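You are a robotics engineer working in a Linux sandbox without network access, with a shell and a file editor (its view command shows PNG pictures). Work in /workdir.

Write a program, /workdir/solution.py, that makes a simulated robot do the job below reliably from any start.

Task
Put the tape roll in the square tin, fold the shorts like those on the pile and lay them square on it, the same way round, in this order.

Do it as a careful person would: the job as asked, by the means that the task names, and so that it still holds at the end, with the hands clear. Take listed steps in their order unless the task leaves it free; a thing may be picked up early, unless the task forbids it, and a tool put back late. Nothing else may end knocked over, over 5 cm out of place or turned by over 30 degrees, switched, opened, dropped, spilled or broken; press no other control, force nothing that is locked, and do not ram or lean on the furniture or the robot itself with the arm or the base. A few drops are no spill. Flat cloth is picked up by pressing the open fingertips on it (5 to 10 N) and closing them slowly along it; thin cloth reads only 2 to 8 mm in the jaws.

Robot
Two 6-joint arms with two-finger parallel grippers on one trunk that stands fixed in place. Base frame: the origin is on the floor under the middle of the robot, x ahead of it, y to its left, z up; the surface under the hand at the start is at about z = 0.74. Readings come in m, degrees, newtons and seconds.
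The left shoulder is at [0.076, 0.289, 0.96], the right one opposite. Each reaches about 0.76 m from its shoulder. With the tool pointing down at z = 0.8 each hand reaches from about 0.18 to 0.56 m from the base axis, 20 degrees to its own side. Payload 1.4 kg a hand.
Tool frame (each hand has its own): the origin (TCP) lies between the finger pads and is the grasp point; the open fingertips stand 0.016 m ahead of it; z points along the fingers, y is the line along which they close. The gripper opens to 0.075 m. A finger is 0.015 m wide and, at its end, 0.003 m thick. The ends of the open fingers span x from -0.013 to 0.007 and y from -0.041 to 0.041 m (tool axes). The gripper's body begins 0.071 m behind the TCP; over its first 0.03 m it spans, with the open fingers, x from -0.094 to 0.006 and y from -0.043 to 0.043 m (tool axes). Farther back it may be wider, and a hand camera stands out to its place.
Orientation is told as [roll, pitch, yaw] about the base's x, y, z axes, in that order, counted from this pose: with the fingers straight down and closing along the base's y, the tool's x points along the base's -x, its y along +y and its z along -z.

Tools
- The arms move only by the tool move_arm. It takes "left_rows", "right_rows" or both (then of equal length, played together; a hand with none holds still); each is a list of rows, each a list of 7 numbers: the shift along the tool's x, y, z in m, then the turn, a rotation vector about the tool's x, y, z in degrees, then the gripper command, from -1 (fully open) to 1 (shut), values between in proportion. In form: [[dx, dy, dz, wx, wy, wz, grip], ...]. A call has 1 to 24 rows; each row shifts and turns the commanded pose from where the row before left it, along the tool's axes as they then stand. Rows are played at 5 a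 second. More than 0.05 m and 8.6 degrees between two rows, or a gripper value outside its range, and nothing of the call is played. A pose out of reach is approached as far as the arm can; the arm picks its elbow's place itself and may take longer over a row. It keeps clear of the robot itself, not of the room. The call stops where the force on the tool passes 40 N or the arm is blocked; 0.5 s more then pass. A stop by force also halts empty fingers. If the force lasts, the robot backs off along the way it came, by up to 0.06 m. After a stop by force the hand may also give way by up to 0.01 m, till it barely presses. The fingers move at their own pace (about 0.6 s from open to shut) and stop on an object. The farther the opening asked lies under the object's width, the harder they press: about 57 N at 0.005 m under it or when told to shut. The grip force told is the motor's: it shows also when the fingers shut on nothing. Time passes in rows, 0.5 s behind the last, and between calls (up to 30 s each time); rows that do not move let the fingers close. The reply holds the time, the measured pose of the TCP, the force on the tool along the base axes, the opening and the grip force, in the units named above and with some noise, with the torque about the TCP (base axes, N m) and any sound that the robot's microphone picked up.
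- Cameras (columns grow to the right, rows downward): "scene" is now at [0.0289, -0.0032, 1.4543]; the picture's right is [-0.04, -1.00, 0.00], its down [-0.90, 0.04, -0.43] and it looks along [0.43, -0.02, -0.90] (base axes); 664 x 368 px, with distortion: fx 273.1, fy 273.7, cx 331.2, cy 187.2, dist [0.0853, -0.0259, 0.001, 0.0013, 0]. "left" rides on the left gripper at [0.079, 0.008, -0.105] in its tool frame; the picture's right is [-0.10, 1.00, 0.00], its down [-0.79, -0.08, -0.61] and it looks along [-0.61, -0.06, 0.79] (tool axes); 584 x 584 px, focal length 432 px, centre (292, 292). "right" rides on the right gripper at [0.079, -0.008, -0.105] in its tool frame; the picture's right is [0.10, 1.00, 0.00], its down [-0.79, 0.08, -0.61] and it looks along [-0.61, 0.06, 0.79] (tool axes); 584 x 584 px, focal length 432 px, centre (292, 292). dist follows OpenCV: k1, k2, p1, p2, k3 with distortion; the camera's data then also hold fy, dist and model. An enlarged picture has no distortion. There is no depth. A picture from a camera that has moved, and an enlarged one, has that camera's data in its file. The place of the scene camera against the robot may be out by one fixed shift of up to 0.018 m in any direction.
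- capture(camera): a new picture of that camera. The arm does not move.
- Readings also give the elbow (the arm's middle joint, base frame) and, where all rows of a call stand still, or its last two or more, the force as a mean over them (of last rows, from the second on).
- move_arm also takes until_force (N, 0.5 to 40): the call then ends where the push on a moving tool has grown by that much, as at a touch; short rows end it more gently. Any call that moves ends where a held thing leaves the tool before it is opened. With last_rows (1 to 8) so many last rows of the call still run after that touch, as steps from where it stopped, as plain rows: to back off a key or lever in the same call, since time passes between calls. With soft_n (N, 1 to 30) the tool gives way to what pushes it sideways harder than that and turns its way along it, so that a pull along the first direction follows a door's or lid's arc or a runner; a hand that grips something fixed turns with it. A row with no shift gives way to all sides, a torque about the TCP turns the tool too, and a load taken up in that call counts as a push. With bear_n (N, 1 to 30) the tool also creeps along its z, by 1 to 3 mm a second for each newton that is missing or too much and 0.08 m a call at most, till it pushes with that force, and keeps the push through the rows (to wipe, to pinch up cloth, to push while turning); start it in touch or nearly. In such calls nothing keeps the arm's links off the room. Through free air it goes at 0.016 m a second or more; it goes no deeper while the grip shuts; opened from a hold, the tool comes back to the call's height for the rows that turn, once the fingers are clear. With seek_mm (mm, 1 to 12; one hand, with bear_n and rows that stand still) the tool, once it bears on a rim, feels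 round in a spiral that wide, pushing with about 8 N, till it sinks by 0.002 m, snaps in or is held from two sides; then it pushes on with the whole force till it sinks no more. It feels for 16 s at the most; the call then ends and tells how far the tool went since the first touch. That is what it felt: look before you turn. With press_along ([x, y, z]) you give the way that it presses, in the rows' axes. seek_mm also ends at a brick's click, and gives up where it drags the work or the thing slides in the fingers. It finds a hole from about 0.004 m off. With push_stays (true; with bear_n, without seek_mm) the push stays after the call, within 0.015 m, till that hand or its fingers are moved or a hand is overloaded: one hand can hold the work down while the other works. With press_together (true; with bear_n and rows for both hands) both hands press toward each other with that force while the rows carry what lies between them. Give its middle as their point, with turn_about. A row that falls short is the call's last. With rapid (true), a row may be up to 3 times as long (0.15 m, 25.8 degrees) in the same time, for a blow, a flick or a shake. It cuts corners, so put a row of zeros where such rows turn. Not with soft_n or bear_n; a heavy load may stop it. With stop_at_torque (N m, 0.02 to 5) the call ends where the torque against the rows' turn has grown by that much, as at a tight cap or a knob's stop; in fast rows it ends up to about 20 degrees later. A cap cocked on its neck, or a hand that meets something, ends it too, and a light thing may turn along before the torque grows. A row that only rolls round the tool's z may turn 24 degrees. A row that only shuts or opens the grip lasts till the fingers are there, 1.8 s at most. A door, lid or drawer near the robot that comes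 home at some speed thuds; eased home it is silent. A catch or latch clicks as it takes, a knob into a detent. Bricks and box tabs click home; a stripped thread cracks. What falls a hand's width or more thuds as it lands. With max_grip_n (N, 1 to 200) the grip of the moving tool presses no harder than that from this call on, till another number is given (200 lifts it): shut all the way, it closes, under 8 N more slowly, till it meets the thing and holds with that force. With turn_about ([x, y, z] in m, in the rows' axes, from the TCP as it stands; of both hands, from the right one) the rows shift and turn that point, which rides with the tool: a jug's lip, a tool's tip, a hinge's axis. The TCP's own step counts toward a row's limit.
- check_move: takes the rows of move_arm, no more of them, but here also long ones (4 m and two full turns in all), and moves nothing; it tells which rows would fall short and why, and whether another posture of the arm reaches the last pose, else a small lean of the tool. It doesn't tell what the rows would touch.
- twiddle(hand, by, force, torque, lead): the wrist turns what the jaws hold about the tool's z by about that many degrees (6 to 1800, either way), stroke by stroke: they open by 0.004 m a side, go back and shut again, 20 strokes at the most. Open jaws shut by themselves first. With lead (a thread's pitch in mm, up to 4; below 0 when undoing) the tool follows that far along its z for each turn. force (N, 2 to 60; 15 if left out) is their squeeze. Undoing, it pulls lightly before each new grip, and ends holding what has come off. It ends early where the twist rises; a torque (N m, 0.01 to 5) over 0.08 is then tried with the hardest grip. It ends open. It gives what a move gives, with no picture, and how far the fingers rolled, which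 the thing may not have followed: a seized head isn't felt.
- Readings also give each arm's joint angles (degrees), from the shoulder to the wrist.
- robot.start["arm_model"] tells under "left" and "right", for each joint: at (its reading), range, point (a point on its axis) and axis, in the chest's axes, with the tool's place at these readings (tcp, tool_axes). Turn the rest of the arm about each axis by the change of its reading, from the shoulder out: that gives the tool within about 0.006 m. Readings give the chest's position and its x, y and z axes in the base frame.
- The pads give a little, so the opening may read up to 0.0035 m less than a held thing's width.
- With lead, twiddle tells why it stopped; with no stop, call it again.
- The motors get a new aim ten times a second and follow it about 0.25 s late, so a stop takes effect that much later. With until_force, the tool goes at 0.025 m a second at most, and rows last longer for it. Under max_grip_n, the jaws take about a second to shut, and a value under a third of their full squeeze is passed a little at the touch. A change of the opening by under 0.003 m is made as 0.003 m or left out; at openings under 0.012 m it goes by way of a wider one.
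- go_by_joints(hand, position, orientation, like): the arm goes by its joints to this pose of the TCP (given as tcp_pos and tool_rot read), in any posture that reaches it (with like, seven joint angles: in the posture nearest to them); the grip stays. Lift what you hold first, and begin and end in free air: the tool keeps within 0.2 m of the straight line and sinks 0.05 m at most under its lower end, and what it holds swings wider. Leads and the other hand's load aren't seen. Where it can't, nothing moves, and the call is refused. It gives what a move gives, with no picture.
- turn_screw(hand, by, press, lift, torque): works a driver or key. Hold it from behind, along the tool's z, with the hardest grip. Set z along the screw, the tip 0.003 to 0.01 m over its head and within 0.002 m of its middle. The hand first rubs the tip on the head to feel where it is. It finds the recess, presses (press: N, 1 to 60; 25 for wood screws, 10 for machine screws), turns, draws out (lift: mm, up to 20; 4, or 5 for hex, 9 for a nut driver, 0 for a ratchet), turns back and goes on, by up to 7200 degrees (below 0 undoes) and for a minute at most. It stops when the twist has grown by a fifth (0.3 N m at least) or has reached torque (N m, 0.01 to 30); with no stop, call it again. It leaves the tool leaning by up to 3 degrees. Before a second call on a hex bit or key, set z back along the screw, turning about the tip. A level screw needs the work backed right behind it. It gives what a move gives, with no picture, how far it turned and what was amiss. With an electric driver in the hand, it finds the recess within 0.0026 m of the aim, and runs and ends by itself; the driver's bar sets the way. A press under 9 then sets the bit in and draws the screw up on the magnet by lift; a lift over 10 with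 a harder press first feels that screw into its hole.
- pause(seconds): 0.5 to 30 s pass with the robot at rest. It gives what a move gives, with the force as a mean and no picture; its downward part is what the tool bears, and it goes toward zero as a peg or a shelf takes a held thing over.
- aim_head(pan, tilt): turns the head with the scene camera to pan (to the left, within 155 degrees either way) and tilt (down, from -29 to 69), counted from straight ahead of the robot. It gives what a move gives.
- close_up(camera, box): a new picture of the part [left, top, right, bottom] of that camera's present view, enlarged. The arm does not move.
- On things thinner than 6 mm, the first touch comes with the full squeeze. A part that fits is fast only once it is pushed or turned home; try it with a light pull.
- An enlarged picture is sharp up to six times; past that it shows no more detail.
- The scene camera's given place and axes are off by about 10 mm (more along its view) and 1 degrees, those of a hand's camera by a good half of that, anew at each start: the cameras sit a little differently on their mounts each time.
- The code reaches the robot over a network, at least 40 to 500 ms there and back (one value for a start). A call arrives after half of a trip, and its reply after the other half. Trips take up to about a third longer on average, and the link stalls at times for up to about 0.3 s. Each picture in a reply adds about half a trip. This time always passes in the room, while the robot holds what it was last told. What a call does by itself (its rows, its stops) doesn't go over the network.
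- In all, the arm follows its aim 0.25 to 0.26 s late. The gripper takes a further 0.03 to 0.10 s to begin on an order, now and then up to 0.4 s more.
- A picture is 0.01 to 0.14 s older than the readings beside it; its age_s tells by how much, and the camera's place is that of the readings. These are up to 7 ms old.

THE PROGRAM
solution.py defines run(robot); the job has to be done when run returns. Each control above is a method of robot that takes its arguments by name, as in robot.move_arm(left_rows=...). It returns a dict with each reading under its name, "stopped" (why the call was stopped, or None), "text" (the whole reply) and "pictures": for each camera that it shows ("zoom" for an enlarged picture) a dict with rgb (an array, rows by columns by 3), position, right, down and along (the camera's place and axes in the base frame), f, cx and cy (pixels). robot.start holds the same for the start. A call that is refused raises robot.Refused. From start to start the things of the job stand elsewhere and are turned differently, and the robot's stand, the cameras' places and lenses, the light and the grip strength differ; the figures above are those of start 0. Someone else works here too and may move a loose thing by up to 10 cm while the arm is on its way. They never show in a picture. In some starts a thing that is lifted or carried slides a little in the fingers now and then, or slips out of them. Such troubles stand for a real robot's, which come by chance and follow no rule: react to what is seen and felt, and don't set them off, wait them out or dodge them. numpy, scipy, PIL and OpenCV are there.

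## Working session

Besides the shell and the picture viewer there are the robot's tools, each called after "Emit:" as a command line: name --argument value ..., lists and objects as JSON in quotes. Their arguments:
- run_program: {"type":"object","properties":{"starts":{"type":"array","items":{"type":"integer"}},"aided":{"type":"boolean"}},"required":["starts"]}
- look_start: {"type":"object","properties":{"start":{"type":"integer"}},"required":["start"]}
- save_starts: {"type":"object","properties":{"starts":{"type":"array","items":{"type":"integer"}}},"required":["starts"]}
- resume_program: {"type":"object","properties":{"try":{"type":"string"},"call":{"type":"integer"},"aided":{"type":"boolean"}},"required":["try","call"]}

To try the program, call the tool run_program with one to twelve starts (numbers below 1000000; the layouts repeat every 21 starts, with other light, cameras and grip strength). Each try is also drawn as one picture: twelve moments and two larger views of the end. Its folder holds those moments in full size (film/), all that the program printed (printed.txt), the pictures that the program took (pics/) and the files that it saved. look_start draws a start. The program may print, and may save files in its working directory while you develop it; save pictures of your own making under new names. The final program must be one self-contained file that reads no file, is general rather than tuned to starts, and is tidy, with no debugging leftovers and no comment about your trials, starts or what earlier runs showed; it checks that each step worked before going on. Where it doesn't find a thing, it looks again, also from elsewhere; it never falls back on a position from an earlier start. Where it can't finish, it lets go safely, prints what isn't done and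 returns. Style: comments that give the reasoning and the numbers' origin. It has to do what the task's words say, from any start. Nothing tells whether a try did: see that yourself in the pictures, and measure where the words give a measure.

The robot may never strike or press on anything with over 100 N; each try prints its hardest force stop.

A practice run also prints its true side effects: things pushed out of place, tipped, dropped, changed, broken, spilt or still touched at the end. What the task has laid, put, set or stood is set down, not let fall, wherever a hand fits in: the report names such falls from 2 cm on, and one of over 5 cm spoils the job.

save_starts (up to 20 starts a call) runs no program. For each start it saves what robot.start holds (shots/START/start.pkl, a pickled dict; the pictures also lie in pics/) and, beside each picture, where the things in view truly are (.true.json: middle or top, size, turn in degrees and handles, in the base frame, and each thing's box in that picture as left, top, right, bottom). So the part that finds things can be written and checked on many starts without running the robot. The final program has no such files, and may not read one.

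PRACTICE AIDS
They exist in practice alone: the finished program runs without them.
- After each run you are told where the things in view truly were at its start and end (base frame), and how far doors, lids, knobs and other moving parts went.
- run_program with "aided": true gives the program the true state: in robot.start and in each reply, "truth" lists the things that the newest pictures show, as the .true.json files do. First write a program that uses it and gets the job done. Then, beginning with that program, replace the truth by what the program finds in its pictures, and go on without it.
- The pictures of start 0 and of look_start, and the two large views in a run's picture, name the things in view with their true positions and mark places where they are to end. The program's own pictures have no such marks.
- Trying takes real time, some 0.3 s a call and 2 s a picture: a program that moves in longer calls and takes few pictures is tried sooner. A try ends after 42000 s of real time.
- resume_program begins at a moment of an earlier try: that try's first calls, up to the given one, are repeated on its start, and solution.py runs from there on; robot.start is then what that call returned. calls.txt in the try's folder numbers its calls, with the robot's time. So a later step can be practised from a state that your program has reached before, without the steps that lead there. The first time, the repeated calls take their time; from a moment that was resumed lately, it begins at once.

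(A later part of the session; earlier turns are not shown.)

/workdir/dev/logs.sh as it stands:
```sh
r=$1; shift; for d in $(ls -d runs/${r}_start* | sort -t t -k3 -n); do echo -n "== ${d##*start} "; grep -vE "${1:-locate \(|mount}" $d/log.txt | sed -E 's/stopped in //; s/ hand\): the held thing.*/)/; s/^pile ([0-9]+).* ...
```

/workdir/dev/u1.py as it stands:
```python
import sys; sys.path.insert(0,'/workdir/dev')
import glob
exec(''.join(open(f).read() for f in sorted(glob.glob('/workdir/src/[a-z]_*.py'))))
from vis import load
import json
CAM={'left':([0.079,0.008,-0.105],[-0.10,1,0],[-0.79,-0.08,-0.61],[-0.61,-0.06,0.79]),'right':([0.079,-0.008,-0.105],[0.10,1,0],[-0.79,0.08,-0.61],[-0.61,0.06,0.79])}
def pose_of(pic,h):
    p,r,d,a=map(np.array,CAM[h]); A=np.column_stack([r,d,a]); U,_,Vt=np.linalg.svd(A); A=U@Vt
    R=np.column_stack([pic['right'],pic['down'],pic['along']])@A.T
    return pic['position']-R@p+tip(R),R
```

```bash
cd /workdir && bash dev/logs.sh 029 "locate \(|mount|pick|place|stop|withdraw [0-9]+$|sight|^mid|  re |^at " | cut -c1-900; python dev/piles.py 029 -1 4 0.0013
```

```text
== 147 L0| pinch l w=5.9 d=(1,4,7)
folded HL(2.1,-31.7,1.8) HR(0.5,-31.7,0.2) WR(47.5,-19.0,0.6) WL(47.9,-16.5,1.3) N(47.3,0.6,0.8) top 0.768 0.51 w (746,749)| pinch l w=6.3 d=(22,-4,6) r w=7.3 d=(12,-1,1)|notch 97.5|up HL(4.9,-29.3,2.2) HR(2.2,-30.8,0.4) WR(46.1,-18.8,0.7) WL(45.3,-17.7,1.8) N(45.2,0.5,1.3) top 0.807 0.45 w (46,73)| lifted (46,73)
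landed (91,-19) (43,66)| covers True| PLAY failed 144.0 None [(left hand out of reach, approached as far as the arm can, "row 1 (row 1: the arm cant take that pose from this posture; short by 0.0 m and 3.0 degrees)")]
end HL(14.7,-26.1,3.4) HR(19.0,-30.6,2.8) WR(26.6,-15.5,3.7) WL(25.1,-15.6,5.3) N(23.8,3.5,4.4) top 0.81 0.32 w (749,749)|
== 148 L1| pinch l w=5.6 d=(-1,-7,-1)
folded HL(0.2,-31.7,2.1) HR(0.2,-31.9,0.2) WR(48.0,-19.6,0.4) WL(47.1,-18.7,1.1) N(47.5,-0.9,2.3) top 0.773 0.51 w (747,747)| pinch l w=8.1 d=(19,-4,1) r w=7.7 d=(26,-4,-8)|notch 67.0|up HL(5.6,-30.8,2.7) HR(4.4,-32.0,0.3) WR(46.8,-19.4,0.5) WL(45.4,-18.7,1.6) N(45.5,-0.8,2.6) top 0.81 0.44 w (77,77)| lifted (77,77)
landed (159,-58) (56,81)| covers True
end HL(16.9,-29.5,3.3) HR(18.5,-29.8,4.9) WR(28.0,-17.8,3.4) WL(26.3,-17.9,4.8) N(26.9,0.9,5.5) top 0.802 0.32 w (750,747)|
== 149 L2| pinch l w=2.2 d=(-6,-5,0)
folded HL(0.7,-29.4,2.9) HR(0.2,-31.8,0.3) WR(47.8,-19.1,0.6) WL(47.0,-17.4,1.6) N(47.3,0.4,1.2) top 0.769 0.51 w (750,746)| pinch l w=7.0 d=(20,-11,-2) r w=6.8 d=(14,-2,-5)|notch 58.0|up HL(5.6,-28.9,2.7) HR(3.8,-30.6,0.6) WR(46.1,-20.1,0.6) WL(44.6,-19.2,1.8) N(46.0,-1.1,2.0) top 0.814 0.43 w (70,66)| lifted (70,66)
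landed (154,-64) (58,61)| covers True
end HL(14.6,-29.4,3.3) HR(17.1,-30.8,4.1) WR(28.0,-18.9,3.6) WL(26.0,-18.1,5.1) N(27.3,0.5,4.8) top 0.806 0.33 w (746,750)|
== 150 L3| pinch l w=4.9 d=(-0,-9,6)
folded HL(0.4,-32.4,1.5) HR(0.2,-31.8,0.2) WR(48.0,-19.5,0.4) WL(47.3,-18.2,1.3) N(47.2,-0.4,2.2) top 0.774 0.51 w (748,748)| pinch l w=6.5 d=(17,-5,1) r w=7.0 d=(11,-1,1)|notch 97.5|up HL(4.2,-30.1,2.1) HR(3.2,-31.4,0.3) WR(46.3,-20.1,0.4) WL(44.5,-20.0,1.6) N(45.8,-1.7,2.5) top 0.812 0.44 w (65,70)| lifted (65,70)
landed (181,-72) (62,62)| covers True
end HL(15.8,-29.0,3.3) HR(16.8,-29.8,5.4) WR(28.9,-20.3,2.7) WL(27.4,-20.3,4.8) N(29.6,-1.7,5.4) top 0.799 0.32 w (751,751)|
== 152 L5| pinch l w=2.1 d=(0,1,-1)
folded HL(-0.6,-29.8,2.3) HR(0.2,-31.8,0.2) WR(47.9,-19.5,0.5) WL(46.5,-18.9,1.6) N(47.4,-0.6,2.1) top 0.772 0.51 w (744,750)| pinch l w=6.9 d=(25,-4,0) r w=7.8 d=(8,-5,-8)|notch 80.5|up HL(2.6,-27.8,2.5) HR(2.5,-31.3,1.0) WR(46.4,-19.9,0.6) WL(43.6,-21.0,1.3) N(45.8,-2.5,3.0) top 0.814 0.45 w (63,75)| lifted (63,75)
landed (189,-60) (45,66)| covers True
end HL(15.4,-28.4,3.3) HR(16.4,-31.1,3.6) WR(29.9,-16.8,2.5) WL(26.9,-18.7,4.7) N(27.9,0.7,5.9) top 0.806 0.34 w (747,750)|
== 153 L6| pinch l w=4.1 d=(1,-10,5)
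folded HL(2.1,-32.3,1.1) HR(0.1,-31.8,0.2) WR(48.0,-19.8,0.5) WL(48.6,-16.6,1.2) N(47.8,0.2,0.7) top 0.769 0.52 w (747,747)| pinch l w=8.1 d=(12,-4,7) r w=8.1 d=(19,1,-1)|notch 149.0|up HL(6.9,-31.9,1.8) HR(4.8,-31.8,0.8) WR(46.1,-19.2,0.5) WL(45.9,-16.6,1.6) N(44.8,0.6,0.8) top 0.811 0.44 w (78,78)| lifted (78,78)
landed (136,-27) (56,63)| covers True
end HL(9.9,-27.9,3.4) HR(11.7,-27.7,4.2) WR(30.2,-14.6,2.1) WL(28.9,-14.4,4.4) N(27.9,4.3,3.3) top 0.809 0.32 w (751,747)|
== 155 L8| pinch l w=2.0 d=(1,4,1)
folded HL(0.1,-31.4,1.8) HR(0.1,-31.8,0.2) WR(48.0,-19.4,0.4) WL(46.7,-18.9,1.4) N(47.3,-0.6,2.2) top 0.771 0.51 w (747,746)| pinch l w=7.0 d=(26,-1,8) r w=6.2 d=(7,10,-8)|notch 110.0|up HL(2.9,-29.9,1.8) HR(2.1,-30.6,0.2) WR(46.7,-19.3,0.5) WL(45.2,-18.5,1.8) N(45.6,-0.5,2.4) top 0.811 0.43 w (69,62)| lifted (69,62)
landed (171,-79) (60,40)| covers False
landed (171,-79) (56,39)| covers False
landed (171,-79) (53,39)| covers False
end HL(11.7,-30.4,3.2) HR(13.8,-30.4,4.6) WR(23.1,-18.6,3.6) WL(19.3,-20.3,4.9) N(23.9,-1.4,5.1) top 0.831 0.26 w (750,749)|
== 158 L11| pinch l w=2.5 d=(0,-11,-1)
folded HL(0.0,-30.8,2.7) HR(0.1,-31.8,0.3) WR(48.0,-19.7,0.4) WL(46.9,-19.3,1.5) N(47.6,-1.0,2.4) top 0.773 0.51 w (750,748)| pinch l w=6.9 d=(22,1,-2) r w=7.6 d=(14,-2,-8)|notch 50.5|up HL(4.2,-29.0,2.8) HR(3.0,-30.9,0.4) WR(46.7,-20.6,0.4) WL(45.0,-20.8,1.6) N(46.7,-2.3,2.6) top 0.805 0.44 w (67,76)| lifted (67,76)
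landed (187,-59) (65,61)| covers True
end HL(14.9,-29.4,3.3) HR(16.7,-29.9,4.6) WR(29.4,-16.7,3.1) WL(27.3,-17.7,4.6) N(28.0,1.3,5.7) top 0.8 0.33 w (750,750)|
== 160 L13| pinch l w=6.2 d=(3,1,7)
folded HL(-1.0,-32.7,1.7) HR(0.3,-31.8,0.1) WR(47.7,-19.2,0.6) WL(45.3,-18.2,1.4) N(46.4,-2.6,4.4) top 0.792 0.51 w (749,749)| pinch l w=6.2 d=(28,5,-4) r w=7.9 d=(34,4,-6)|notch 9.0|up HL(1.1,-28.7,2.3) HR(0.2,-31.1,0.3) WR(47.6,-18.9,0.6) WL(44.6,-19.4,1.3) N(45.4,-3.1,4.9) top 0.808 0.47 w (41,77)| pinch r w=3.1 d=(-2,-1,-5)|notch 11.0|up HL(2.1,-28.6,2.5) HR(0.1,-30.8,0.3) WR(47.6,-18.9,0.6) WL(44.3,-20.3,1.1) N(45.5,-2.9,4.2) top 0.809 0.47 w (41,31)| pinch r w=4.6 d=(3,0,-5)|notch 7.5|up HL(3.9,-29.4,2.8) HR(0.1,-30.7,0.3) WR(47.6,-18.9,0.6) WL(43.5,-21.8,0.6) N(45.7,-3.6,3.5) top 0.812 0.47 w (41,43)| pinch r w=4.8 d=(6,2,-5)|notch 2.0|up HL(4.9,-30.5,2.4) HR(0.1,-30.7,0.3) WR(47.6,-18.9,0.6) WL(43.0,-22.6,0.6) N(45.7,-4.3,3.2) top 0.817 0.47 w (41,48)| withdraw 215 the fingers dont get hold of both legs| pinch l w=8.9 d=(27,3,1) r w=4.3 d=(26,2,-7)|notch 21.0|up HL(7.7,-25.2,3.4)
landed (163,-60) (72,72)| covers True
end HL(7.2,-25.6,3.3) HR(19.0,-24.0,3.4) WR(21.4,-20.3,3.4) WL(20.6,-18.5,3.5) N(21.1,-0.8,3.6) top 0.814 0.3 w (749,749)|
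== 162 L15| pinch l w=2.3 d=(-3,-6,-1)
folded HL(1.6,-32.0,1.8) HR(0.1,-31.8,0.2) WR(48.0,-19.6,0.5) WL(48.0,-17.5,1.2) N(47.6,0.0,1.1) top 0.768 0.51 w (750,750)| pinch l w=7.9 d=(22,-8,7) r w=7.5 d=(11,-2,-2)|notch 88.0|up HL(5.2,-30.0,2.1) HR(2.7,-29.9,0.3) WR(46.0,-20.6,0.5) WL(45.4,-19.1,1.7) N(46.4,-1.2,1.6) top 0.811 0.43 w (79,72)| lifted (79,72)
landed (128,-41) (62,60)| covers True
end HL(17.2,-28.7,3.3) HR(20.1,-29.8,3.6) WR(26.8,-18.1,3.6) WL(25.2,-16.6,4.9) N(25.2,1.3,5.0) top 0.806 0.31 w (750,750)|
== 164 L17| pinch l w=5.9 d=(-3,-12,-0)
folded HL(0.4,-32.0,1.7) HR(0.1,-31.8,0.2) WR(48.0,-19.6,0.4) WL(47.3,-18.5,1.3) N(47.5,-0.5,2.1) top 0.772 0.51 w (746,749)| pinch l w=7.3 d=(11,-4,5) r w=7.6 d=(14,-3,-2)|notch 110.0|up HL(4.3,-30.1,2.5) HR(2.8,-31.4,0.4) WR(46.5,-19.5,0.4) WL(45.4,-18.9,1.6) N(45.6,-0.7,2.3) top 0.812 0.45 w (69,73)| lifted (69,73)
landed (188,-59) (63,66)| covers True
end HL(16.5,-28.2,3.3) HR(17.9,-30.2,5.2) WR(29.1,-19.4,2.9) WL(27.1,-19.9,4.6) N(28.8,-1.2,5.6) top 0.802 0.32 w (749,749)|
== 165 L18| pinch l w=6.3 d=(1,-11,2)
folded HL(0.9,-32.8,1.6) HR(0.1,-32.0,0.2) WR(48.0,-19.7,0.5) WL(46.8,-16.5,1.3) N(47.2,-1.0,2.9) top 0.787 0.5 w (750,748)| pinch l w=7.1 d=(27,1,-8) r w=4.2 d=(14,-2,-2)|notch 67.5|up HL(4.4,-30.6,2.7) HR(3.1,-31.2,1.7) WR(47.2,-20.2,0.5) WL(45.5,-18.5,1.2) N(46.5,-1.7,2.9) top 0.81 0.46 w (67,42)| lifted (67,42)
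landed (162,-55) (38,42)| covers True
end HL(15.0,-26.1,3.3) HR(17.0,-27.2,3.3) WR(29.1,-15.6,2.8) WL(26.9,-15.8,4.8) N(26.1,3.3,4.7) top 0.807 0.33 w (745,750)|
```

View /workdir/m0.png

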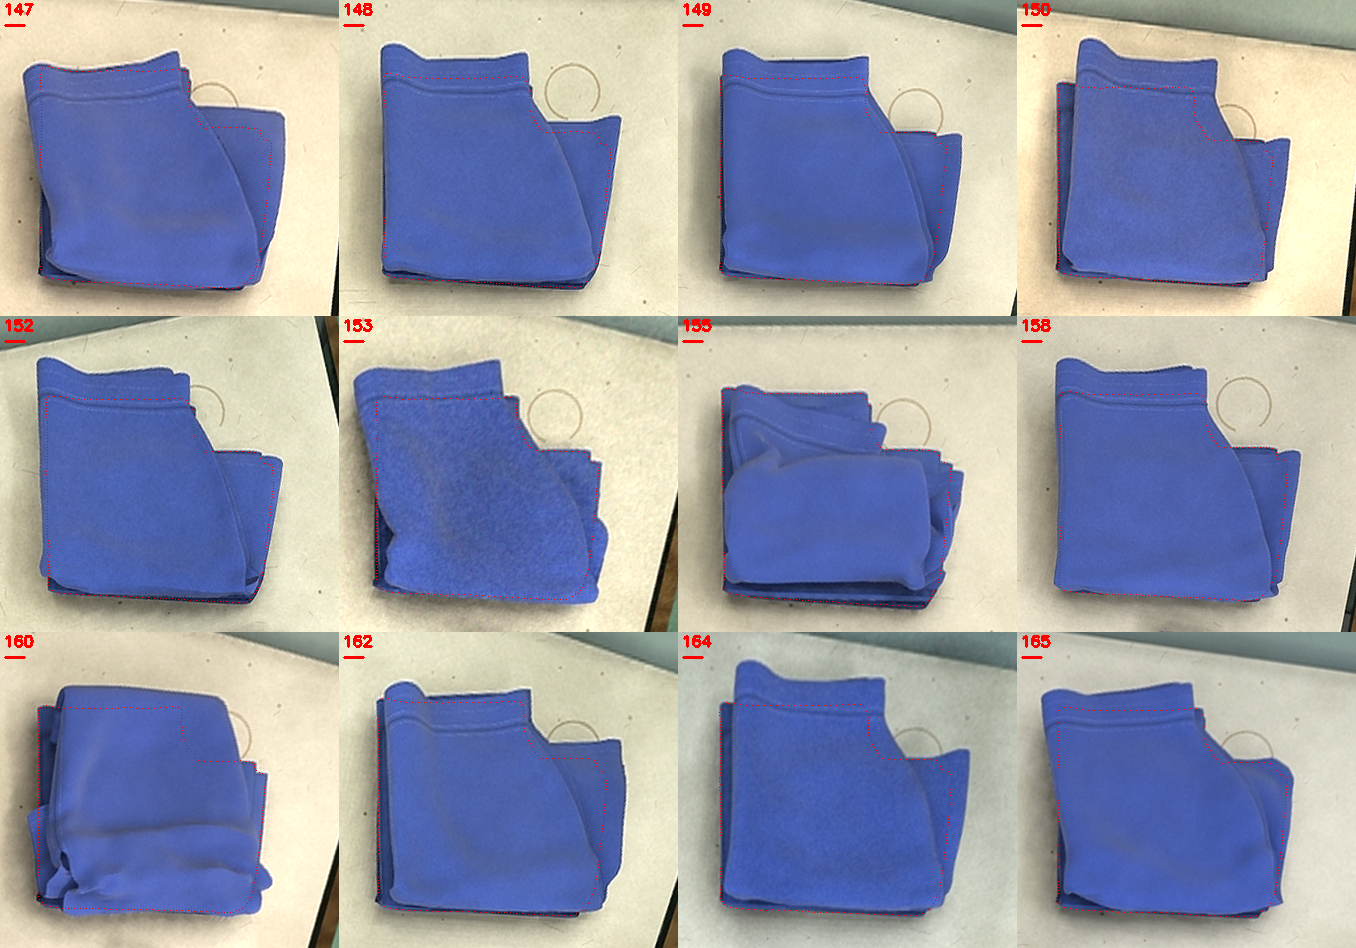

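```bash
cd /workdir; wc -l src/*.py; cat src/d_job.py
```

```text
  175 src/a_geometry.py
  109 src/b_arms.py
  329 src/c_vision.py
  436 src/d_job.py
 1049 total


# ------------------------------------------------------------------- the job

VIEWS = [(0, 60), (0, 52), (-15, 62), (15, 62), (-30, 55)]  # the head's pan and tilt; the first shows the whole table
FLAT, HALVED, PILED = (0.003, 0.007), (0.004, 0.010), (0.007, 0.026)  # heights between which cloth edges lie
PILE_TOP = TABLE + 0.032  # two pairs, each 0.016 thick
# From the waist edge to the fingertips; the cloth in the jaws makes up the pile's depth of 0.278.
# The slant swings the legs outward, by as much as they draw in while they hang.
SEAT = {"left": 0.243, "right": 0.253}
CAMERA = np.array([0.082, 0, -0.121])  # a hand's camera from its fingertips, in the tool's axes

ONE_PLY, TWO_PLIES = 0.0015, 0.0028  # the least that the jaws read on a ridge of this cloth, and on two

# The hands' way, (ahead, up) from where they land. Swung forward and brought down
# fast, the hanging cloth lands stretched out ahead of them and not in a heap.
SWING = [(-0.22, 0.32), (-0.09, 0.28), (0, 0.32), (0, 0.175), (0, 0.05)]


def clearance(point, tin):
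    """How far a point lies outside the tin's rim; below 0 inside."""
    middle, heading = tin
    return np.max(abs(np.array(axes(heading)) @ (point - middle))) - 0.055


class Job:
    def __init__(self, robot):
        self.robot, self.arms = robot, Arms(robot)
        self.views, self.head = list(VIEWS), None
        self.mount = {h: np.zeros(3) for h in SIDE}
        self.misread = {}  # the shift and turn from each hand's reading to its true pose, at its last sighting
        self.rest = {}  # where each hand could put down what it holds
        self.shorts = None  # their frame as they lay flat; the right leg stays there through the first fold

    def retried(self, step, times=3):
        """Runs a step that begins with a fresh look; after a failure it looks from another angle."""
        for _ in range(times - 1):
            try:
                return step()
            except Failed:
                self.withdraw()
                self.views.append(self.views.pop(0))
        return step()

    def withdraw(self):
        """Puts down whatever the hands still hold, and clears the table."""
        holding = {h: pose for h, pose in self.rest.items() if self.arms.aim[h][2] == 0 and self.arms.width(h) > ONE_PLY}
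        if holding:
            self.arms.go({h: (at(p, max(p[2], self.arms.aim[h][0][2])), R, 0) for h, (p, R) in holding.items()}, cloth=True)
            self.arms.go({h: (p, R, 0) for h, (p, R) in holding.items()}, step=0.015, cloth=True)
        self.arms.grip(SIDE, 0.06, max_grip_n=200)
        for hand in SIDE:
            self.arms.shift([hand], max(0, TABLE + 0.1 - self.arms.aim[hand][0][2]) * Z, step=0.03)
        self.arms.park()

    # ---- looking

    def scene_picture(self):
        return self.robot.capture(camera="scene")["pictures"]["scene"]

    def search(self, what, finder):
        """Clears the view and turns the head till finder makes something of its picture."""
        self.arms.park()
        for _ in VIEWS:
            if self.head != self.views[0]:
                self.head = self.views[0]
                self.robot.aim_head(pan=self.head[0], tilt=self.head[1])
            found = finder(self.scene_picture())
            if found is not None:
                return found
            self.views.append(self.views.pop(0))
        raise Failed(f"can't see {what}")

    def garments(self, levels):
        """The shorts, with their edges at these heights, and the pile."""
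        def finder(pic):
            low, high = cloths(pic, *levels), cloths(pic, *PILED)
            if len(low) < 2 or len(high) < 2:
                return None
            return max(low, key=lambda c: c.area), min(high, key=lambda c: c.area)

        return self.search("the shorts and the pile lying apart", finder)

    def hand_picture(self, hand):
        pic = self.robot.capture(camera=hand)["pictures"][hand]
        point, R = self.arms.pose(hand)
        pic = moved(pic, R @ self.mount[hand])
        return {**pic, "free": free_view(pic, point, R, self.arms.width(hand))}

    def approach(self, goals, way):
        """Comes to the waypoints along the same last stretch each time, so that friction and play repeat."""
        starts = {h: (p - way, R, opening) for h, (p, R, opening) in goals.items()}
        if not self.arms.travel(starts) and not all(self.arms.travel({h: starts[h]}) for h in starts):
            raise Failed("an arm is blocked")
        self.arms.go(goals, step=0.02)

    def sight(self, poses, offsets, way, garments, opening=OPEN):
        """The commands that bring the hands truly to these poses, found by looking from this far off them."""
        views = {h: p + offsets[h] for h, (p, _) in poses.items()}
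        shifts, turns = {h: np.zeros(3) for h in poses}, {h: np.eye(3) for h in poses}
        for attempt in range(6):
            for h in views:
                views[h][0] += max(0, PLATE + 0.015 - (views[h] + poses[h][1] @ CAMERA)[0])
            self.approach({h: (p + shifts[h], turns[h] @ poses[h][1], opening) for h, p in views.items()}, way)
            for h in list(views):
                pic, read = self.hand_picture(h), self.arms.pose(h)
                true = locate(pic, *read, garments)
                if true is None:
                    views[h] = views[h] - 0.03 * pic["along"]  # stand back for a wider view
                    continue
                point, R, _ = self.arms.aim[h]
                shifts[h], turns[h] = point - true[0], R @ true[1].T
                self.misread[h] = true[0] - read[0], Rotation.from_matrix(true[1] @ read[1].T).as_rotvec()
                if norm(views[h] - true[0]) < 0.014 + 0.003 * attempt:  # what is left after so small a step is a few mm
                    del views[h]
            if not views:
                return {h: (p + shifts[h], turns[h] @ R) for h, (p, R) in poses.items()}
        raise Failed("the hand cameras don't show the cloth where the scene camera saw it")

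    def resight(self, hand, pile):
        """The true place of a hand that holds the shorts over the pile, whose near edge shows behind them."""
        pic, (point, R), (shift, turn) = self.hand_picture(hand), self.arms.pose(hand), self.misread[hand]
        pic, point, R = moved(pic, shift, turn, point), point + shift, Rotation.from_rotvec(turn).as_matrix() @ R
        pic["free"] &= (on_table(pic) - point) @ pile.u < 0.05
        true = locate(pic, point, R, [pile.cloth], likely=(0.015, 0.012, 0.004, 0.02, 0.02, 0.03))
        return point if true is None else true[0]

    def check_cameras(self):
        """Measures how the hand cameras sit, with the fingers held over the plain cloth of the legs."""
        shorts = shorts_frame(self.garments(FLAT)[0])
        hands = list(SIDE)
        for u in (-0.33, -0.38, -0.3):
            points = {h: shorts.point(u, 0.2 * SIDE[h], TABLE + 0.04) for h in hands}
            self.approach({h: (p, leaned(h, [p], tool(bearing(h, p))), OPEN) for h, p in points.items()}, -0.04 * Z)
            for hand in points:
                error = mount_error(self.hand_picture(hand), *self.arms.pose(hand))
                if error is not None:
                    self.mount[hand] = error
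                    hands.remove(hand)
            if not hands:
                return

    # ---- the tape

    def stow_tape(self):
        """Picks and places the roll till the scene camera shows it in the tin."""
        def finder(pic):
            tape, tin = find_tape(pic), find_tin(pic, 0.42, high=(0.9, 0.4))
            return None if tape is None or tin is None else (tape, tin, cloths(pic, *FLAT))

        for _ in range(8):
            tape, tin, garments = self.search("the tape roll and the tin", finder)
            if clearance(tape, tin) < -0.02:  # its radius, less the camera's error
                return
            if self.pick_tape(tape, tin, garments):
                self.place_tape(tin)
            self.withdraw()
        raise Failed("the tape roll won't go into the tin")

    def centre_over(self, finder, within):
        """Steers the right hand over what finder sees in its camera; False if it sees nothing."""
        for _ in range(6):
            point = self.arms.pose("right")[0]
            pic = self.hand_picture("right")
            place = finder(pic, low=point - 0.18, high=point + 0.18)
            error = -0.03 * pic["along"] if place is None else at(place - point, 0)  # stand back for a wider view
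            if point[2] > TABLE + 0.09 and place is None or not self.arms.shift(["right"], error, step=0.02):
                break
            if norm(error) < within:
                return True
        return False

    def lower_to(self, z):
        """Lowers the right hand slowly and tells whether it got down, or stands on the roll or the rim."""
        self.arms.shift(["right"], (z - self.arms.pose("right")[0][2]) * Z, step=0.008)
        return self.arms.pose("right")[0][2] < z + 0.014

    def holds_tape(self):
        return self.arms.width("right") > 0.015

    def pick_tape(self, tape, tin, garments):
        # One lean that reaches both roll and tin keeps the roll level all the way.
        low = at(tape, TABLE)
        as_far = at(base("right") + norm((tin[0] - base("right"))[:2]) * axes(bearing("right", tape))[0], TABLE)

        def room(R):
            """Fingers clear of tin and cloth, and level with each other."""
            fingers = tape + np.outer([-0.04, 0.04], R[:, 1])
            gaps = [clearance(f, tin) - 0.015 for f in fingers] + [g.distance(fingers).min() for g in garments]
            return min(0.03, *gaps) - OPEN * abs(R[2, 1])

        R = max((leaned("right", [low, as_far], tool(bearing("right", tape) + roll))
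                 for roll in sorted(range(-75, 91, 15), key=abs)), key=room)
        self.approach({"right": (at(tape, TABLE + 0.055), R, OPEN)}, -0.04 * Z)
        if not (self.centre_over(find_tape, 0.006) and self.lower_to(TABLE + 0.002)):  # the fingers clear it by 0.012
            return False
        self.arms.grip(["right"], 0, max_grip_n=30)  # firm, yet gentle on the card core
        self.rest = {"right": self.arms.aim["right"][:2]}
        return self.holds_tape()

    def place_tape(self, tin):
        """Brings the roll to rest in the tin, unless it slips out or the tin isn't there."""
        def tin_middle(pic, **region):
            found = find_tin(pic, 0.13, **region)  # the roll and the fingers hide half of the rim
            return found and found[0]

        start, R, _ = self.arms.aim["right"]
        over = at(tin[0], TABLE + 0.05)  # just clear of the rim, so that a slip is no great fall
        # The fingers have the most room to open along a diagonal of the tin.
        swing = bearing("right", over) - bearing("right", start)
        diagonal = swing + (tin[1] - heading_of(R[:, 1]) - swing) % 90 - 45
        Q = rot(Z, diagonal if reaches("right", at(over, TABLE), rot(Z, diagonal) @ R) else swing) @ R
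        self.arms.go({"right": (at(start, over[2]), R, 0)}, step=0.015)
        if not self.holds_tape():
            return
        over[2] += over[2] - self.arms.pose("right")[0][2]  # the arm sags
        self.arms.go({"right": (at(start, over[2]), R, 0)})
        if not self.holds_tape() or not self.arms.go({"right": (over, Q, 0)}, step=0.025):
            return
        if self.centre_over(tin_middle, 0.012) and self.holds_tape() and self.lower_to(TABLE + 0.005):
            self.rest = {}

    # ---- the shorts

    def hover(self, poses, way, opening):
        self.approach({h: (p + 0.04 * Z, R, opening) for h, (p, R) in poses.items()}, way)
        self.arms.shift(poses, -0.027 * Z, step=0.01)

    def pinch(self, poses, opening, forces, slide=0.0):
        """Presses the open fingertips on the cloth, shuts them slowly, and gives the poses that the hands came to.

        The hands shift by `slide` as the jaws shut.
        """
        stages = [(press, opening) for press in (0, 0.1, 0.25, 0.5, 0.75, 1, 1, 1)]
        stages += [(1, w) for w in (*np.linspace(opening, 0.013, 15)[1:], 0.006, 0)]
        self.arms.play({h: [(*pressing(h, p + (1 - w / opening) * slide, R, press * forces[h]), w) for press, w in stages]
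                        for h, (p, R) in poses.items()}, cloth=True)
        self.rest.update({h: (p + slide + 0.03 * Z, R) for h, (p, R) in poses.items()})
        reached = {h: self.arms.pose(h) for h in poses}
        self.arms.play({h: [(*pose, 0)] for h, pose in reached.items()}, cloth=True)  # ends the press
        return reached

    def unpinch(self, hands, opening):
        """Lets go of a ridge without dragging it, and stays astride it."""
        poses = {h: self.arms.pose(h) for h in hands}
        self.arms.play({h: [(p + z * Z, R, w) for z, w in ((0.005, 0), (0.014, 0), (0.014, 0.02), (0.014, opening))]
                        for h, (p, R) in poses.items()}, cloth=True)

    def fold_in_half(self):
        """Lays the left leg on the right one, by its outer edge 0.07 above the hem; the waist follows."""
        flat, pile = self.garments(FLAT)
        if flat.area < 3 * pile.area:  # spread out, they cover about three and a half times as much
            raise Failed("the shorts don't lie spread out")
        self.shorts = shorts = shorts_frame(flat)
        garments = with_hems(flat, shorts), pile
        along, across = shorts.coordinates(garments[0].outline)
        u = along.min() + 0.07
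        half = np.ptp(across[abs(along - u) < 0.004]) / 2 - 0.012
        start, end = shorts.point(u, half), shorts.point(u - 0.01, 0.007 - half)  # the free cloth trails a little
        # The jaws straddle the edge, tilted so that the finger on the cloth touches first.
        grips = (rot(shorts.u, -3) @ tool(shorts.heading, lean) for lean in range(0, 45, 3))
        R = first((R for R in grips if reaches("left", start - 0.02 * Z, R)), "the left hem")
        Q = leaned("left", [end - 0.06 * shorts.v], R)
        way, offset = -0.04 * (shorts.v + Z), {"left": 0.04 * Z - 0.028 * shorts.u}
        end, Q = self.sight({"left": (end, Q)}, offset, way, garments)["left"]  # later the held cloth hides it
        start, R = self.sight({"left": (start, R)}, offset, way, garments)["left"]
        for attempt in range(4):
            hold = {"left": (start - 0.005 * attempt * shorts.v, R)}
            self.hover(hold, way, 0.05)
            bite = self.pinch(hold, 0.05, {"left": 10 + 2 * attempt})["left"]
            if self.arms.width("left") > ONE_PLY:
                break
            self.unpinch(["left"], 0.05)
        else:
            raise Failed("the fingers don't get hold of the left leg")

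        deeper = (start - bite[0]) @ shorts.v * shorts.v
        start, end = start - deeper, end + deeper
        # A low stroke rolls the fold along instead of lifting the other leg.
        stroke = [(start + t * (end - start) + 0.03 * np.sin(np.pi * t) * shorts.u +
                   (0.03 + 0.035 * min(1, 5 * t, 5 - 5 * t)) * Z, slerp(R, Q, t * t), 0) for t in np.linspace(0, 1, 19)]
        if not self.arms.play({"left": stroke + [(end + 0.01 * Z, Q, 0)]}, cloth=True) or self.arms.width("left") < 0.001:
            raise Failed("the left leg slipped out of the fingers")
        # The edge stands up in the jaws; the inner finger wipes it down on its way out.
        sweep = [(0, 0.01), (0.015, 0.01), (0.03, 0.01), (0.045, 0.01), (0.055, 0.013), (0.055, 0.05), (0.05, 0.09)]
        self.arms.play({"left": [(end - s * shorts.v + z * Z, Q, 0.03) for s, z in sweep]}, cloth=True)
        if shorts.coordinates(self.garments(HALVED)[0].outline)[1].max() > 0.04:
            raise Failed("the left half of the shorts didn't come over")

    def take_up(self):
        """Pinches both ends of the second fold's line. Gives the pile, and the hands' true poses at the end of the lay."""
        shorts = self.shorts
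        halved, pile = self.garments(HALVED)
        garments = with_hems(halved, shorts), pile
        pile = pile_frame(pile)
        along, across = shorts.coordinates(garments[0].outline)
        fold, seam = across[abs(along + 0.23) < 0.02].max(), across[abs(along + 0.26) < 0.004].min()
        # The hands lean in from the sides, to keep their bodies apart, and close along the legs.
        stances = sorted(((yaw, lean) for yaw in range(0, 46, 5) for lean in range(26, 39, 2)), key=lambda s: 1.5 * s[0] + s[1])
        # The upper leg slides on the lower one under a moving finger. The far finger stays put, to keep the waist flush.
        slide = OPEN / 2 * shorts.u
        holds, ends = {}, {}
        for h, v in (("left", fold - 0.045), ("right", seam + 0.028)):  # inside the crotch's slit, and near the side seam
            p = shorts.point(-SEAT[h] - OPEN / 2, v)
            grips = (tool(shorts.heading - SIDE[h] * (90 - yaw), lean) for yaw, lean in stances)
            holds[h] = p, first((R for R in grips if reaches(h, p, R) and reaches(h, p + slide, R, 0.5)), "the middle of the shorts")
            # The first fold stands up as the shorts hang, and so is aimed a little past the pile's.
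            ends[h] = pile.point(0.258 - SEAT[h], 0.017 + v - fold, PILE_TOP), rot(Z, pile.heading - shorts.heading) @ holds[h][1]

        # The empty hands sight the pile first: later the shorts hang in front of their cameras.
        self.sight({h: (p, pitched(h, p + 0.02 * pile.u, R, pile.v, 55)) for h, (p, R) in ends.items()},
                   {h: 0.012 * pile.u + 0.045 * SIDE[h] * pile.v + 0.05 * Z for h in SIDE}, -0.04 * (pile.u + Z), garments, 0)
        misread = dict(self.misread)
        self.arms.shift(SIDE, 0.06 * Z)
        way = 0.03 * shorts.v - 0.04 * Z
        holds = self.sight(holds, {h: 0.04 * SIDE[h] * shorts.v - 0.085 * shorts.u + 0.06 * Z for h in SIDE}, way, garments)

        self.misread = misread

        self.hover(holds, way, OPEN)
        opening, thin = OPEN, list(SIDE)
        for _ in range(4):
            # To take the lower leg along needs a harder press than one ply, most of all at the open side.
            reached = self.pinch({h: holds[h] for h in thin}, opening, {"left": 22, "right": 26}, slide)
            for h, (point, Q) in reached.items():
                # A hand that stood on one finger has been drawn toward it and levelled; next time it starts so.
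                p, R = holds[h]
                holds[h] = p + (point - p) @ shorts.u * shorts.u, rot(shorts.v, 1.3 * (R @ turn_between(R, Q)) @ shorts.v) @ R
            low = dict(self.arms.aim)
            self.arms.shift(SIDE, 0.05 * Z, step=0.02, cloth=True)
            # On the left the crotch seam carries the lower leg along; on the right only the jaws do.
            thin = [h for h in SIDE if self.arms.width(h) < TWO_PLIES or
                    h == "right" and notch(self.hand_picture(h), self.arms.pose(h)[0]) < 40]
            if not thin:
                return pile, ends
            self.arms.go(low, step=0.02, cloth=True)
            # A narrow second bite on the ridge brings the lower leg in, and leaves that much less of the seat free.
            opening, slide = 0.045, 0.0
            self.unpinch(thin, opening)
            ends.update({h: (ends[h][0] + 0.012 * pile.u, ends[h][1]) for h in thin})
        raise Failed("the fingers don't get hold of both legs")

    def lay_on_pile(self):
        """Lifts the shorts by the fold line, lands them across the pile's far edge and draws them back smooth."""
        pile, ends = self.retried(self.take_up)
        offsets = {h: -self.misread[h][0] for h in SIDE}  # from each hand's true place to its command

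        def poses(ahead, height, aside=0.0):
            """The fingers point forward, along the cloth, as far as the grippers' bodies clear the pile."""
            points = {h: p + ahead * pile.u + aside * pile.v + height * Z + offsets[h] for h, (p, _) in ends.items()}
            pitch = np.interp(height, [0.02, 0.12], [55, 70])
            return {h: (p, pitched(h, p, ends[h][1], pile.v, pitch), 0) for h, p in points.items()}

        def landing(aside):
            """As far out as the arms reach, up to 0.155: a longer drag would take the pile along.

            The top of the swing lies farther out where the wrists need the room, 0.55 from the robot.
            """
            for top in np.arange(np.clip(0.55 - pile.origin[0], 0.17, 0.21), -0.1, -0.005):
                far = min(top, 0.155)
                with suppress(Failed):
                    return far, [poses(ahead + np.interp(up, [0.05, 0.28], [far, top]), up, aside) for ahead, up in SWING]
            raise Failed("the pile is out of reach")

        # Landing a little to the right and drawing left pulls out the legs' corners, but costs the left arm reach.
        aside = next((a for a in (-0.03, -0.015) if landing(a)[0] > 0.11), 0.0)
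        far, swing = landing(aside)
        short = min(0.05, far - 0.015)
        for _ in range(3):
            self.swing_down(swing)
            for h in SIDE:  # the arms sag, and draw the fold line taut
                offsets[h] = -self.misread[h][0] + (self.arms.aim[h][0] - self.arms.pose(h)[0]) * Z + 0.006 * SIDE[h] * pile.v
            self.arms.go(poses(far - 0.015, 0.038, aside), step=0.015, cloth=True)
            self.arms.go(poses(max(far - 0.035, short), 0.036), step=0.015, cloth=True)
            self.arms.go(poses(short, 0.026), step=0.015, cloth=True)
            if self.covers_far_edge(pile):
                break
        # The soft arms trail their commands; the last stretches make up for that, but keep the fold line taut.
        for (ahead, height), onward in pairwise([(short, 0.026), (0.4 * short, 0.022), (0, 0.018)]):
            lag = {h: p + ahead * pile.u + height * Z - self.resight(h, pile) for h, (p, _) in ends.items()}
            apart = (lag["left"] - lag["right"]) @ pile.v / 2
            for h in SIDE:
                offsets[h] += lag[h] - SIDE[h] * apart * pile.v
            self.arms.go(poses(*onward), step=0.01, cloth=True)
        self.arms.grip(SIDE, 0.025)
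        self.arms.play({h: [(p + s * (Z - R[:, 2]), R, opening) for s in (0.01, 0.024, 0.04, 0.07)]
                        for h, (p, R, opening) in self.arms.aim.items()}, cloth=True)
        self.check_stack(pile)

    def swing_down(self, swing):
        """Lifts the shorts clear of the table, carries them to the start of the swing and lands them."""
        carry, down = {}, {}
        for h in SIDE:
            # One attitude through the swing leaves all of the joints' speed to the stroke.
            level = swing[-2][h][1]
            start, *down[h] = [(p, level if reaches(h, p, level) else Q, 0) for p, Q, _ in (s[h] for s in swing[:-1])] + [swing[-1][h]]
            (p, R, _), (q, Q, _) = self.arms.aim[h], start
            carry[h] = [(at(p + (q - p) * t ** 2.5, p[2] + (q[2] - p[2]) * min(1, 1.6 * t)), slerp(R, Q, min(1, 1.4 * t)), 0)
                        for t in np.sin(np.linspace(0, np.pi / 2, 19)[1:])]  # slowing down, so that they hang still
        if not self.arms.play(carry, cloth=True):
            raise Failed("an arm is blocked")
        if min(self.arms.width(h) for h in SIDE) < 0.001:
            raise Failed("the shorts slipped out of the fingers")
        self.robot.pause(seconds=0.5)
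        self.rest = {h: waypoint[:2] for h, waypoint in swing[-1].items()}
        self.arms.play(down, cloth=True, rapid=True)

    def covers_far_edge(self, pile):
        """Stretched out and 0.04 short of their place, the shorts show beyond the pile's waist edge."""
        pic = self.scene_picture()
        along, across = pile.coordinates(pile.cloth.outline)
        beyond = [pile.point(along[abs(across - v) < 0.01].max() + 0.005, v, TABLE + PILED[1]) for v in np.arange(-0.16, -0.05, 0.02)]
        return map_coordinates(blue(pic["rgb"]), project(pic, beyond).T[::-1], order=0).mean() > 0.5

    def check_stack(self, pile):
        """All the cloth in view has to lie in one stack, within 0.025 of the pile's edges."""
        stacks = self.search("the pile", lambda pic: cloths(pic, PILED[0], 0.055) or None)
        over = max(np.percentile(pile.cloth.distance(s.outline), 95) for s in stacks)
        if over > 0.025:
            raise Failed(f"the shorts stand out past the pile by {100 * over:.0f} cm")


def run(robot):
    job = Job(robot)
    steps = {"put the tape roll in the tin": job.stow_tape,
             "fold one leg of the shorts over the other": lambda: job.retried(job.fold_in_half, 4),
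             "fold the shorts across and lay them square on the pile": job.lay_on_pile}
    try:
        job.retried(job.check_cameras)
        for name in list(steps):
            steps[name]()
            del steps[name]
    except (Failed, robot.Refused) as reason:
        with suppress(robot.Refused):
            job.withdraw()
        print(f"Not done: {'; '.join(steps)}. Reason: {reason}")
```

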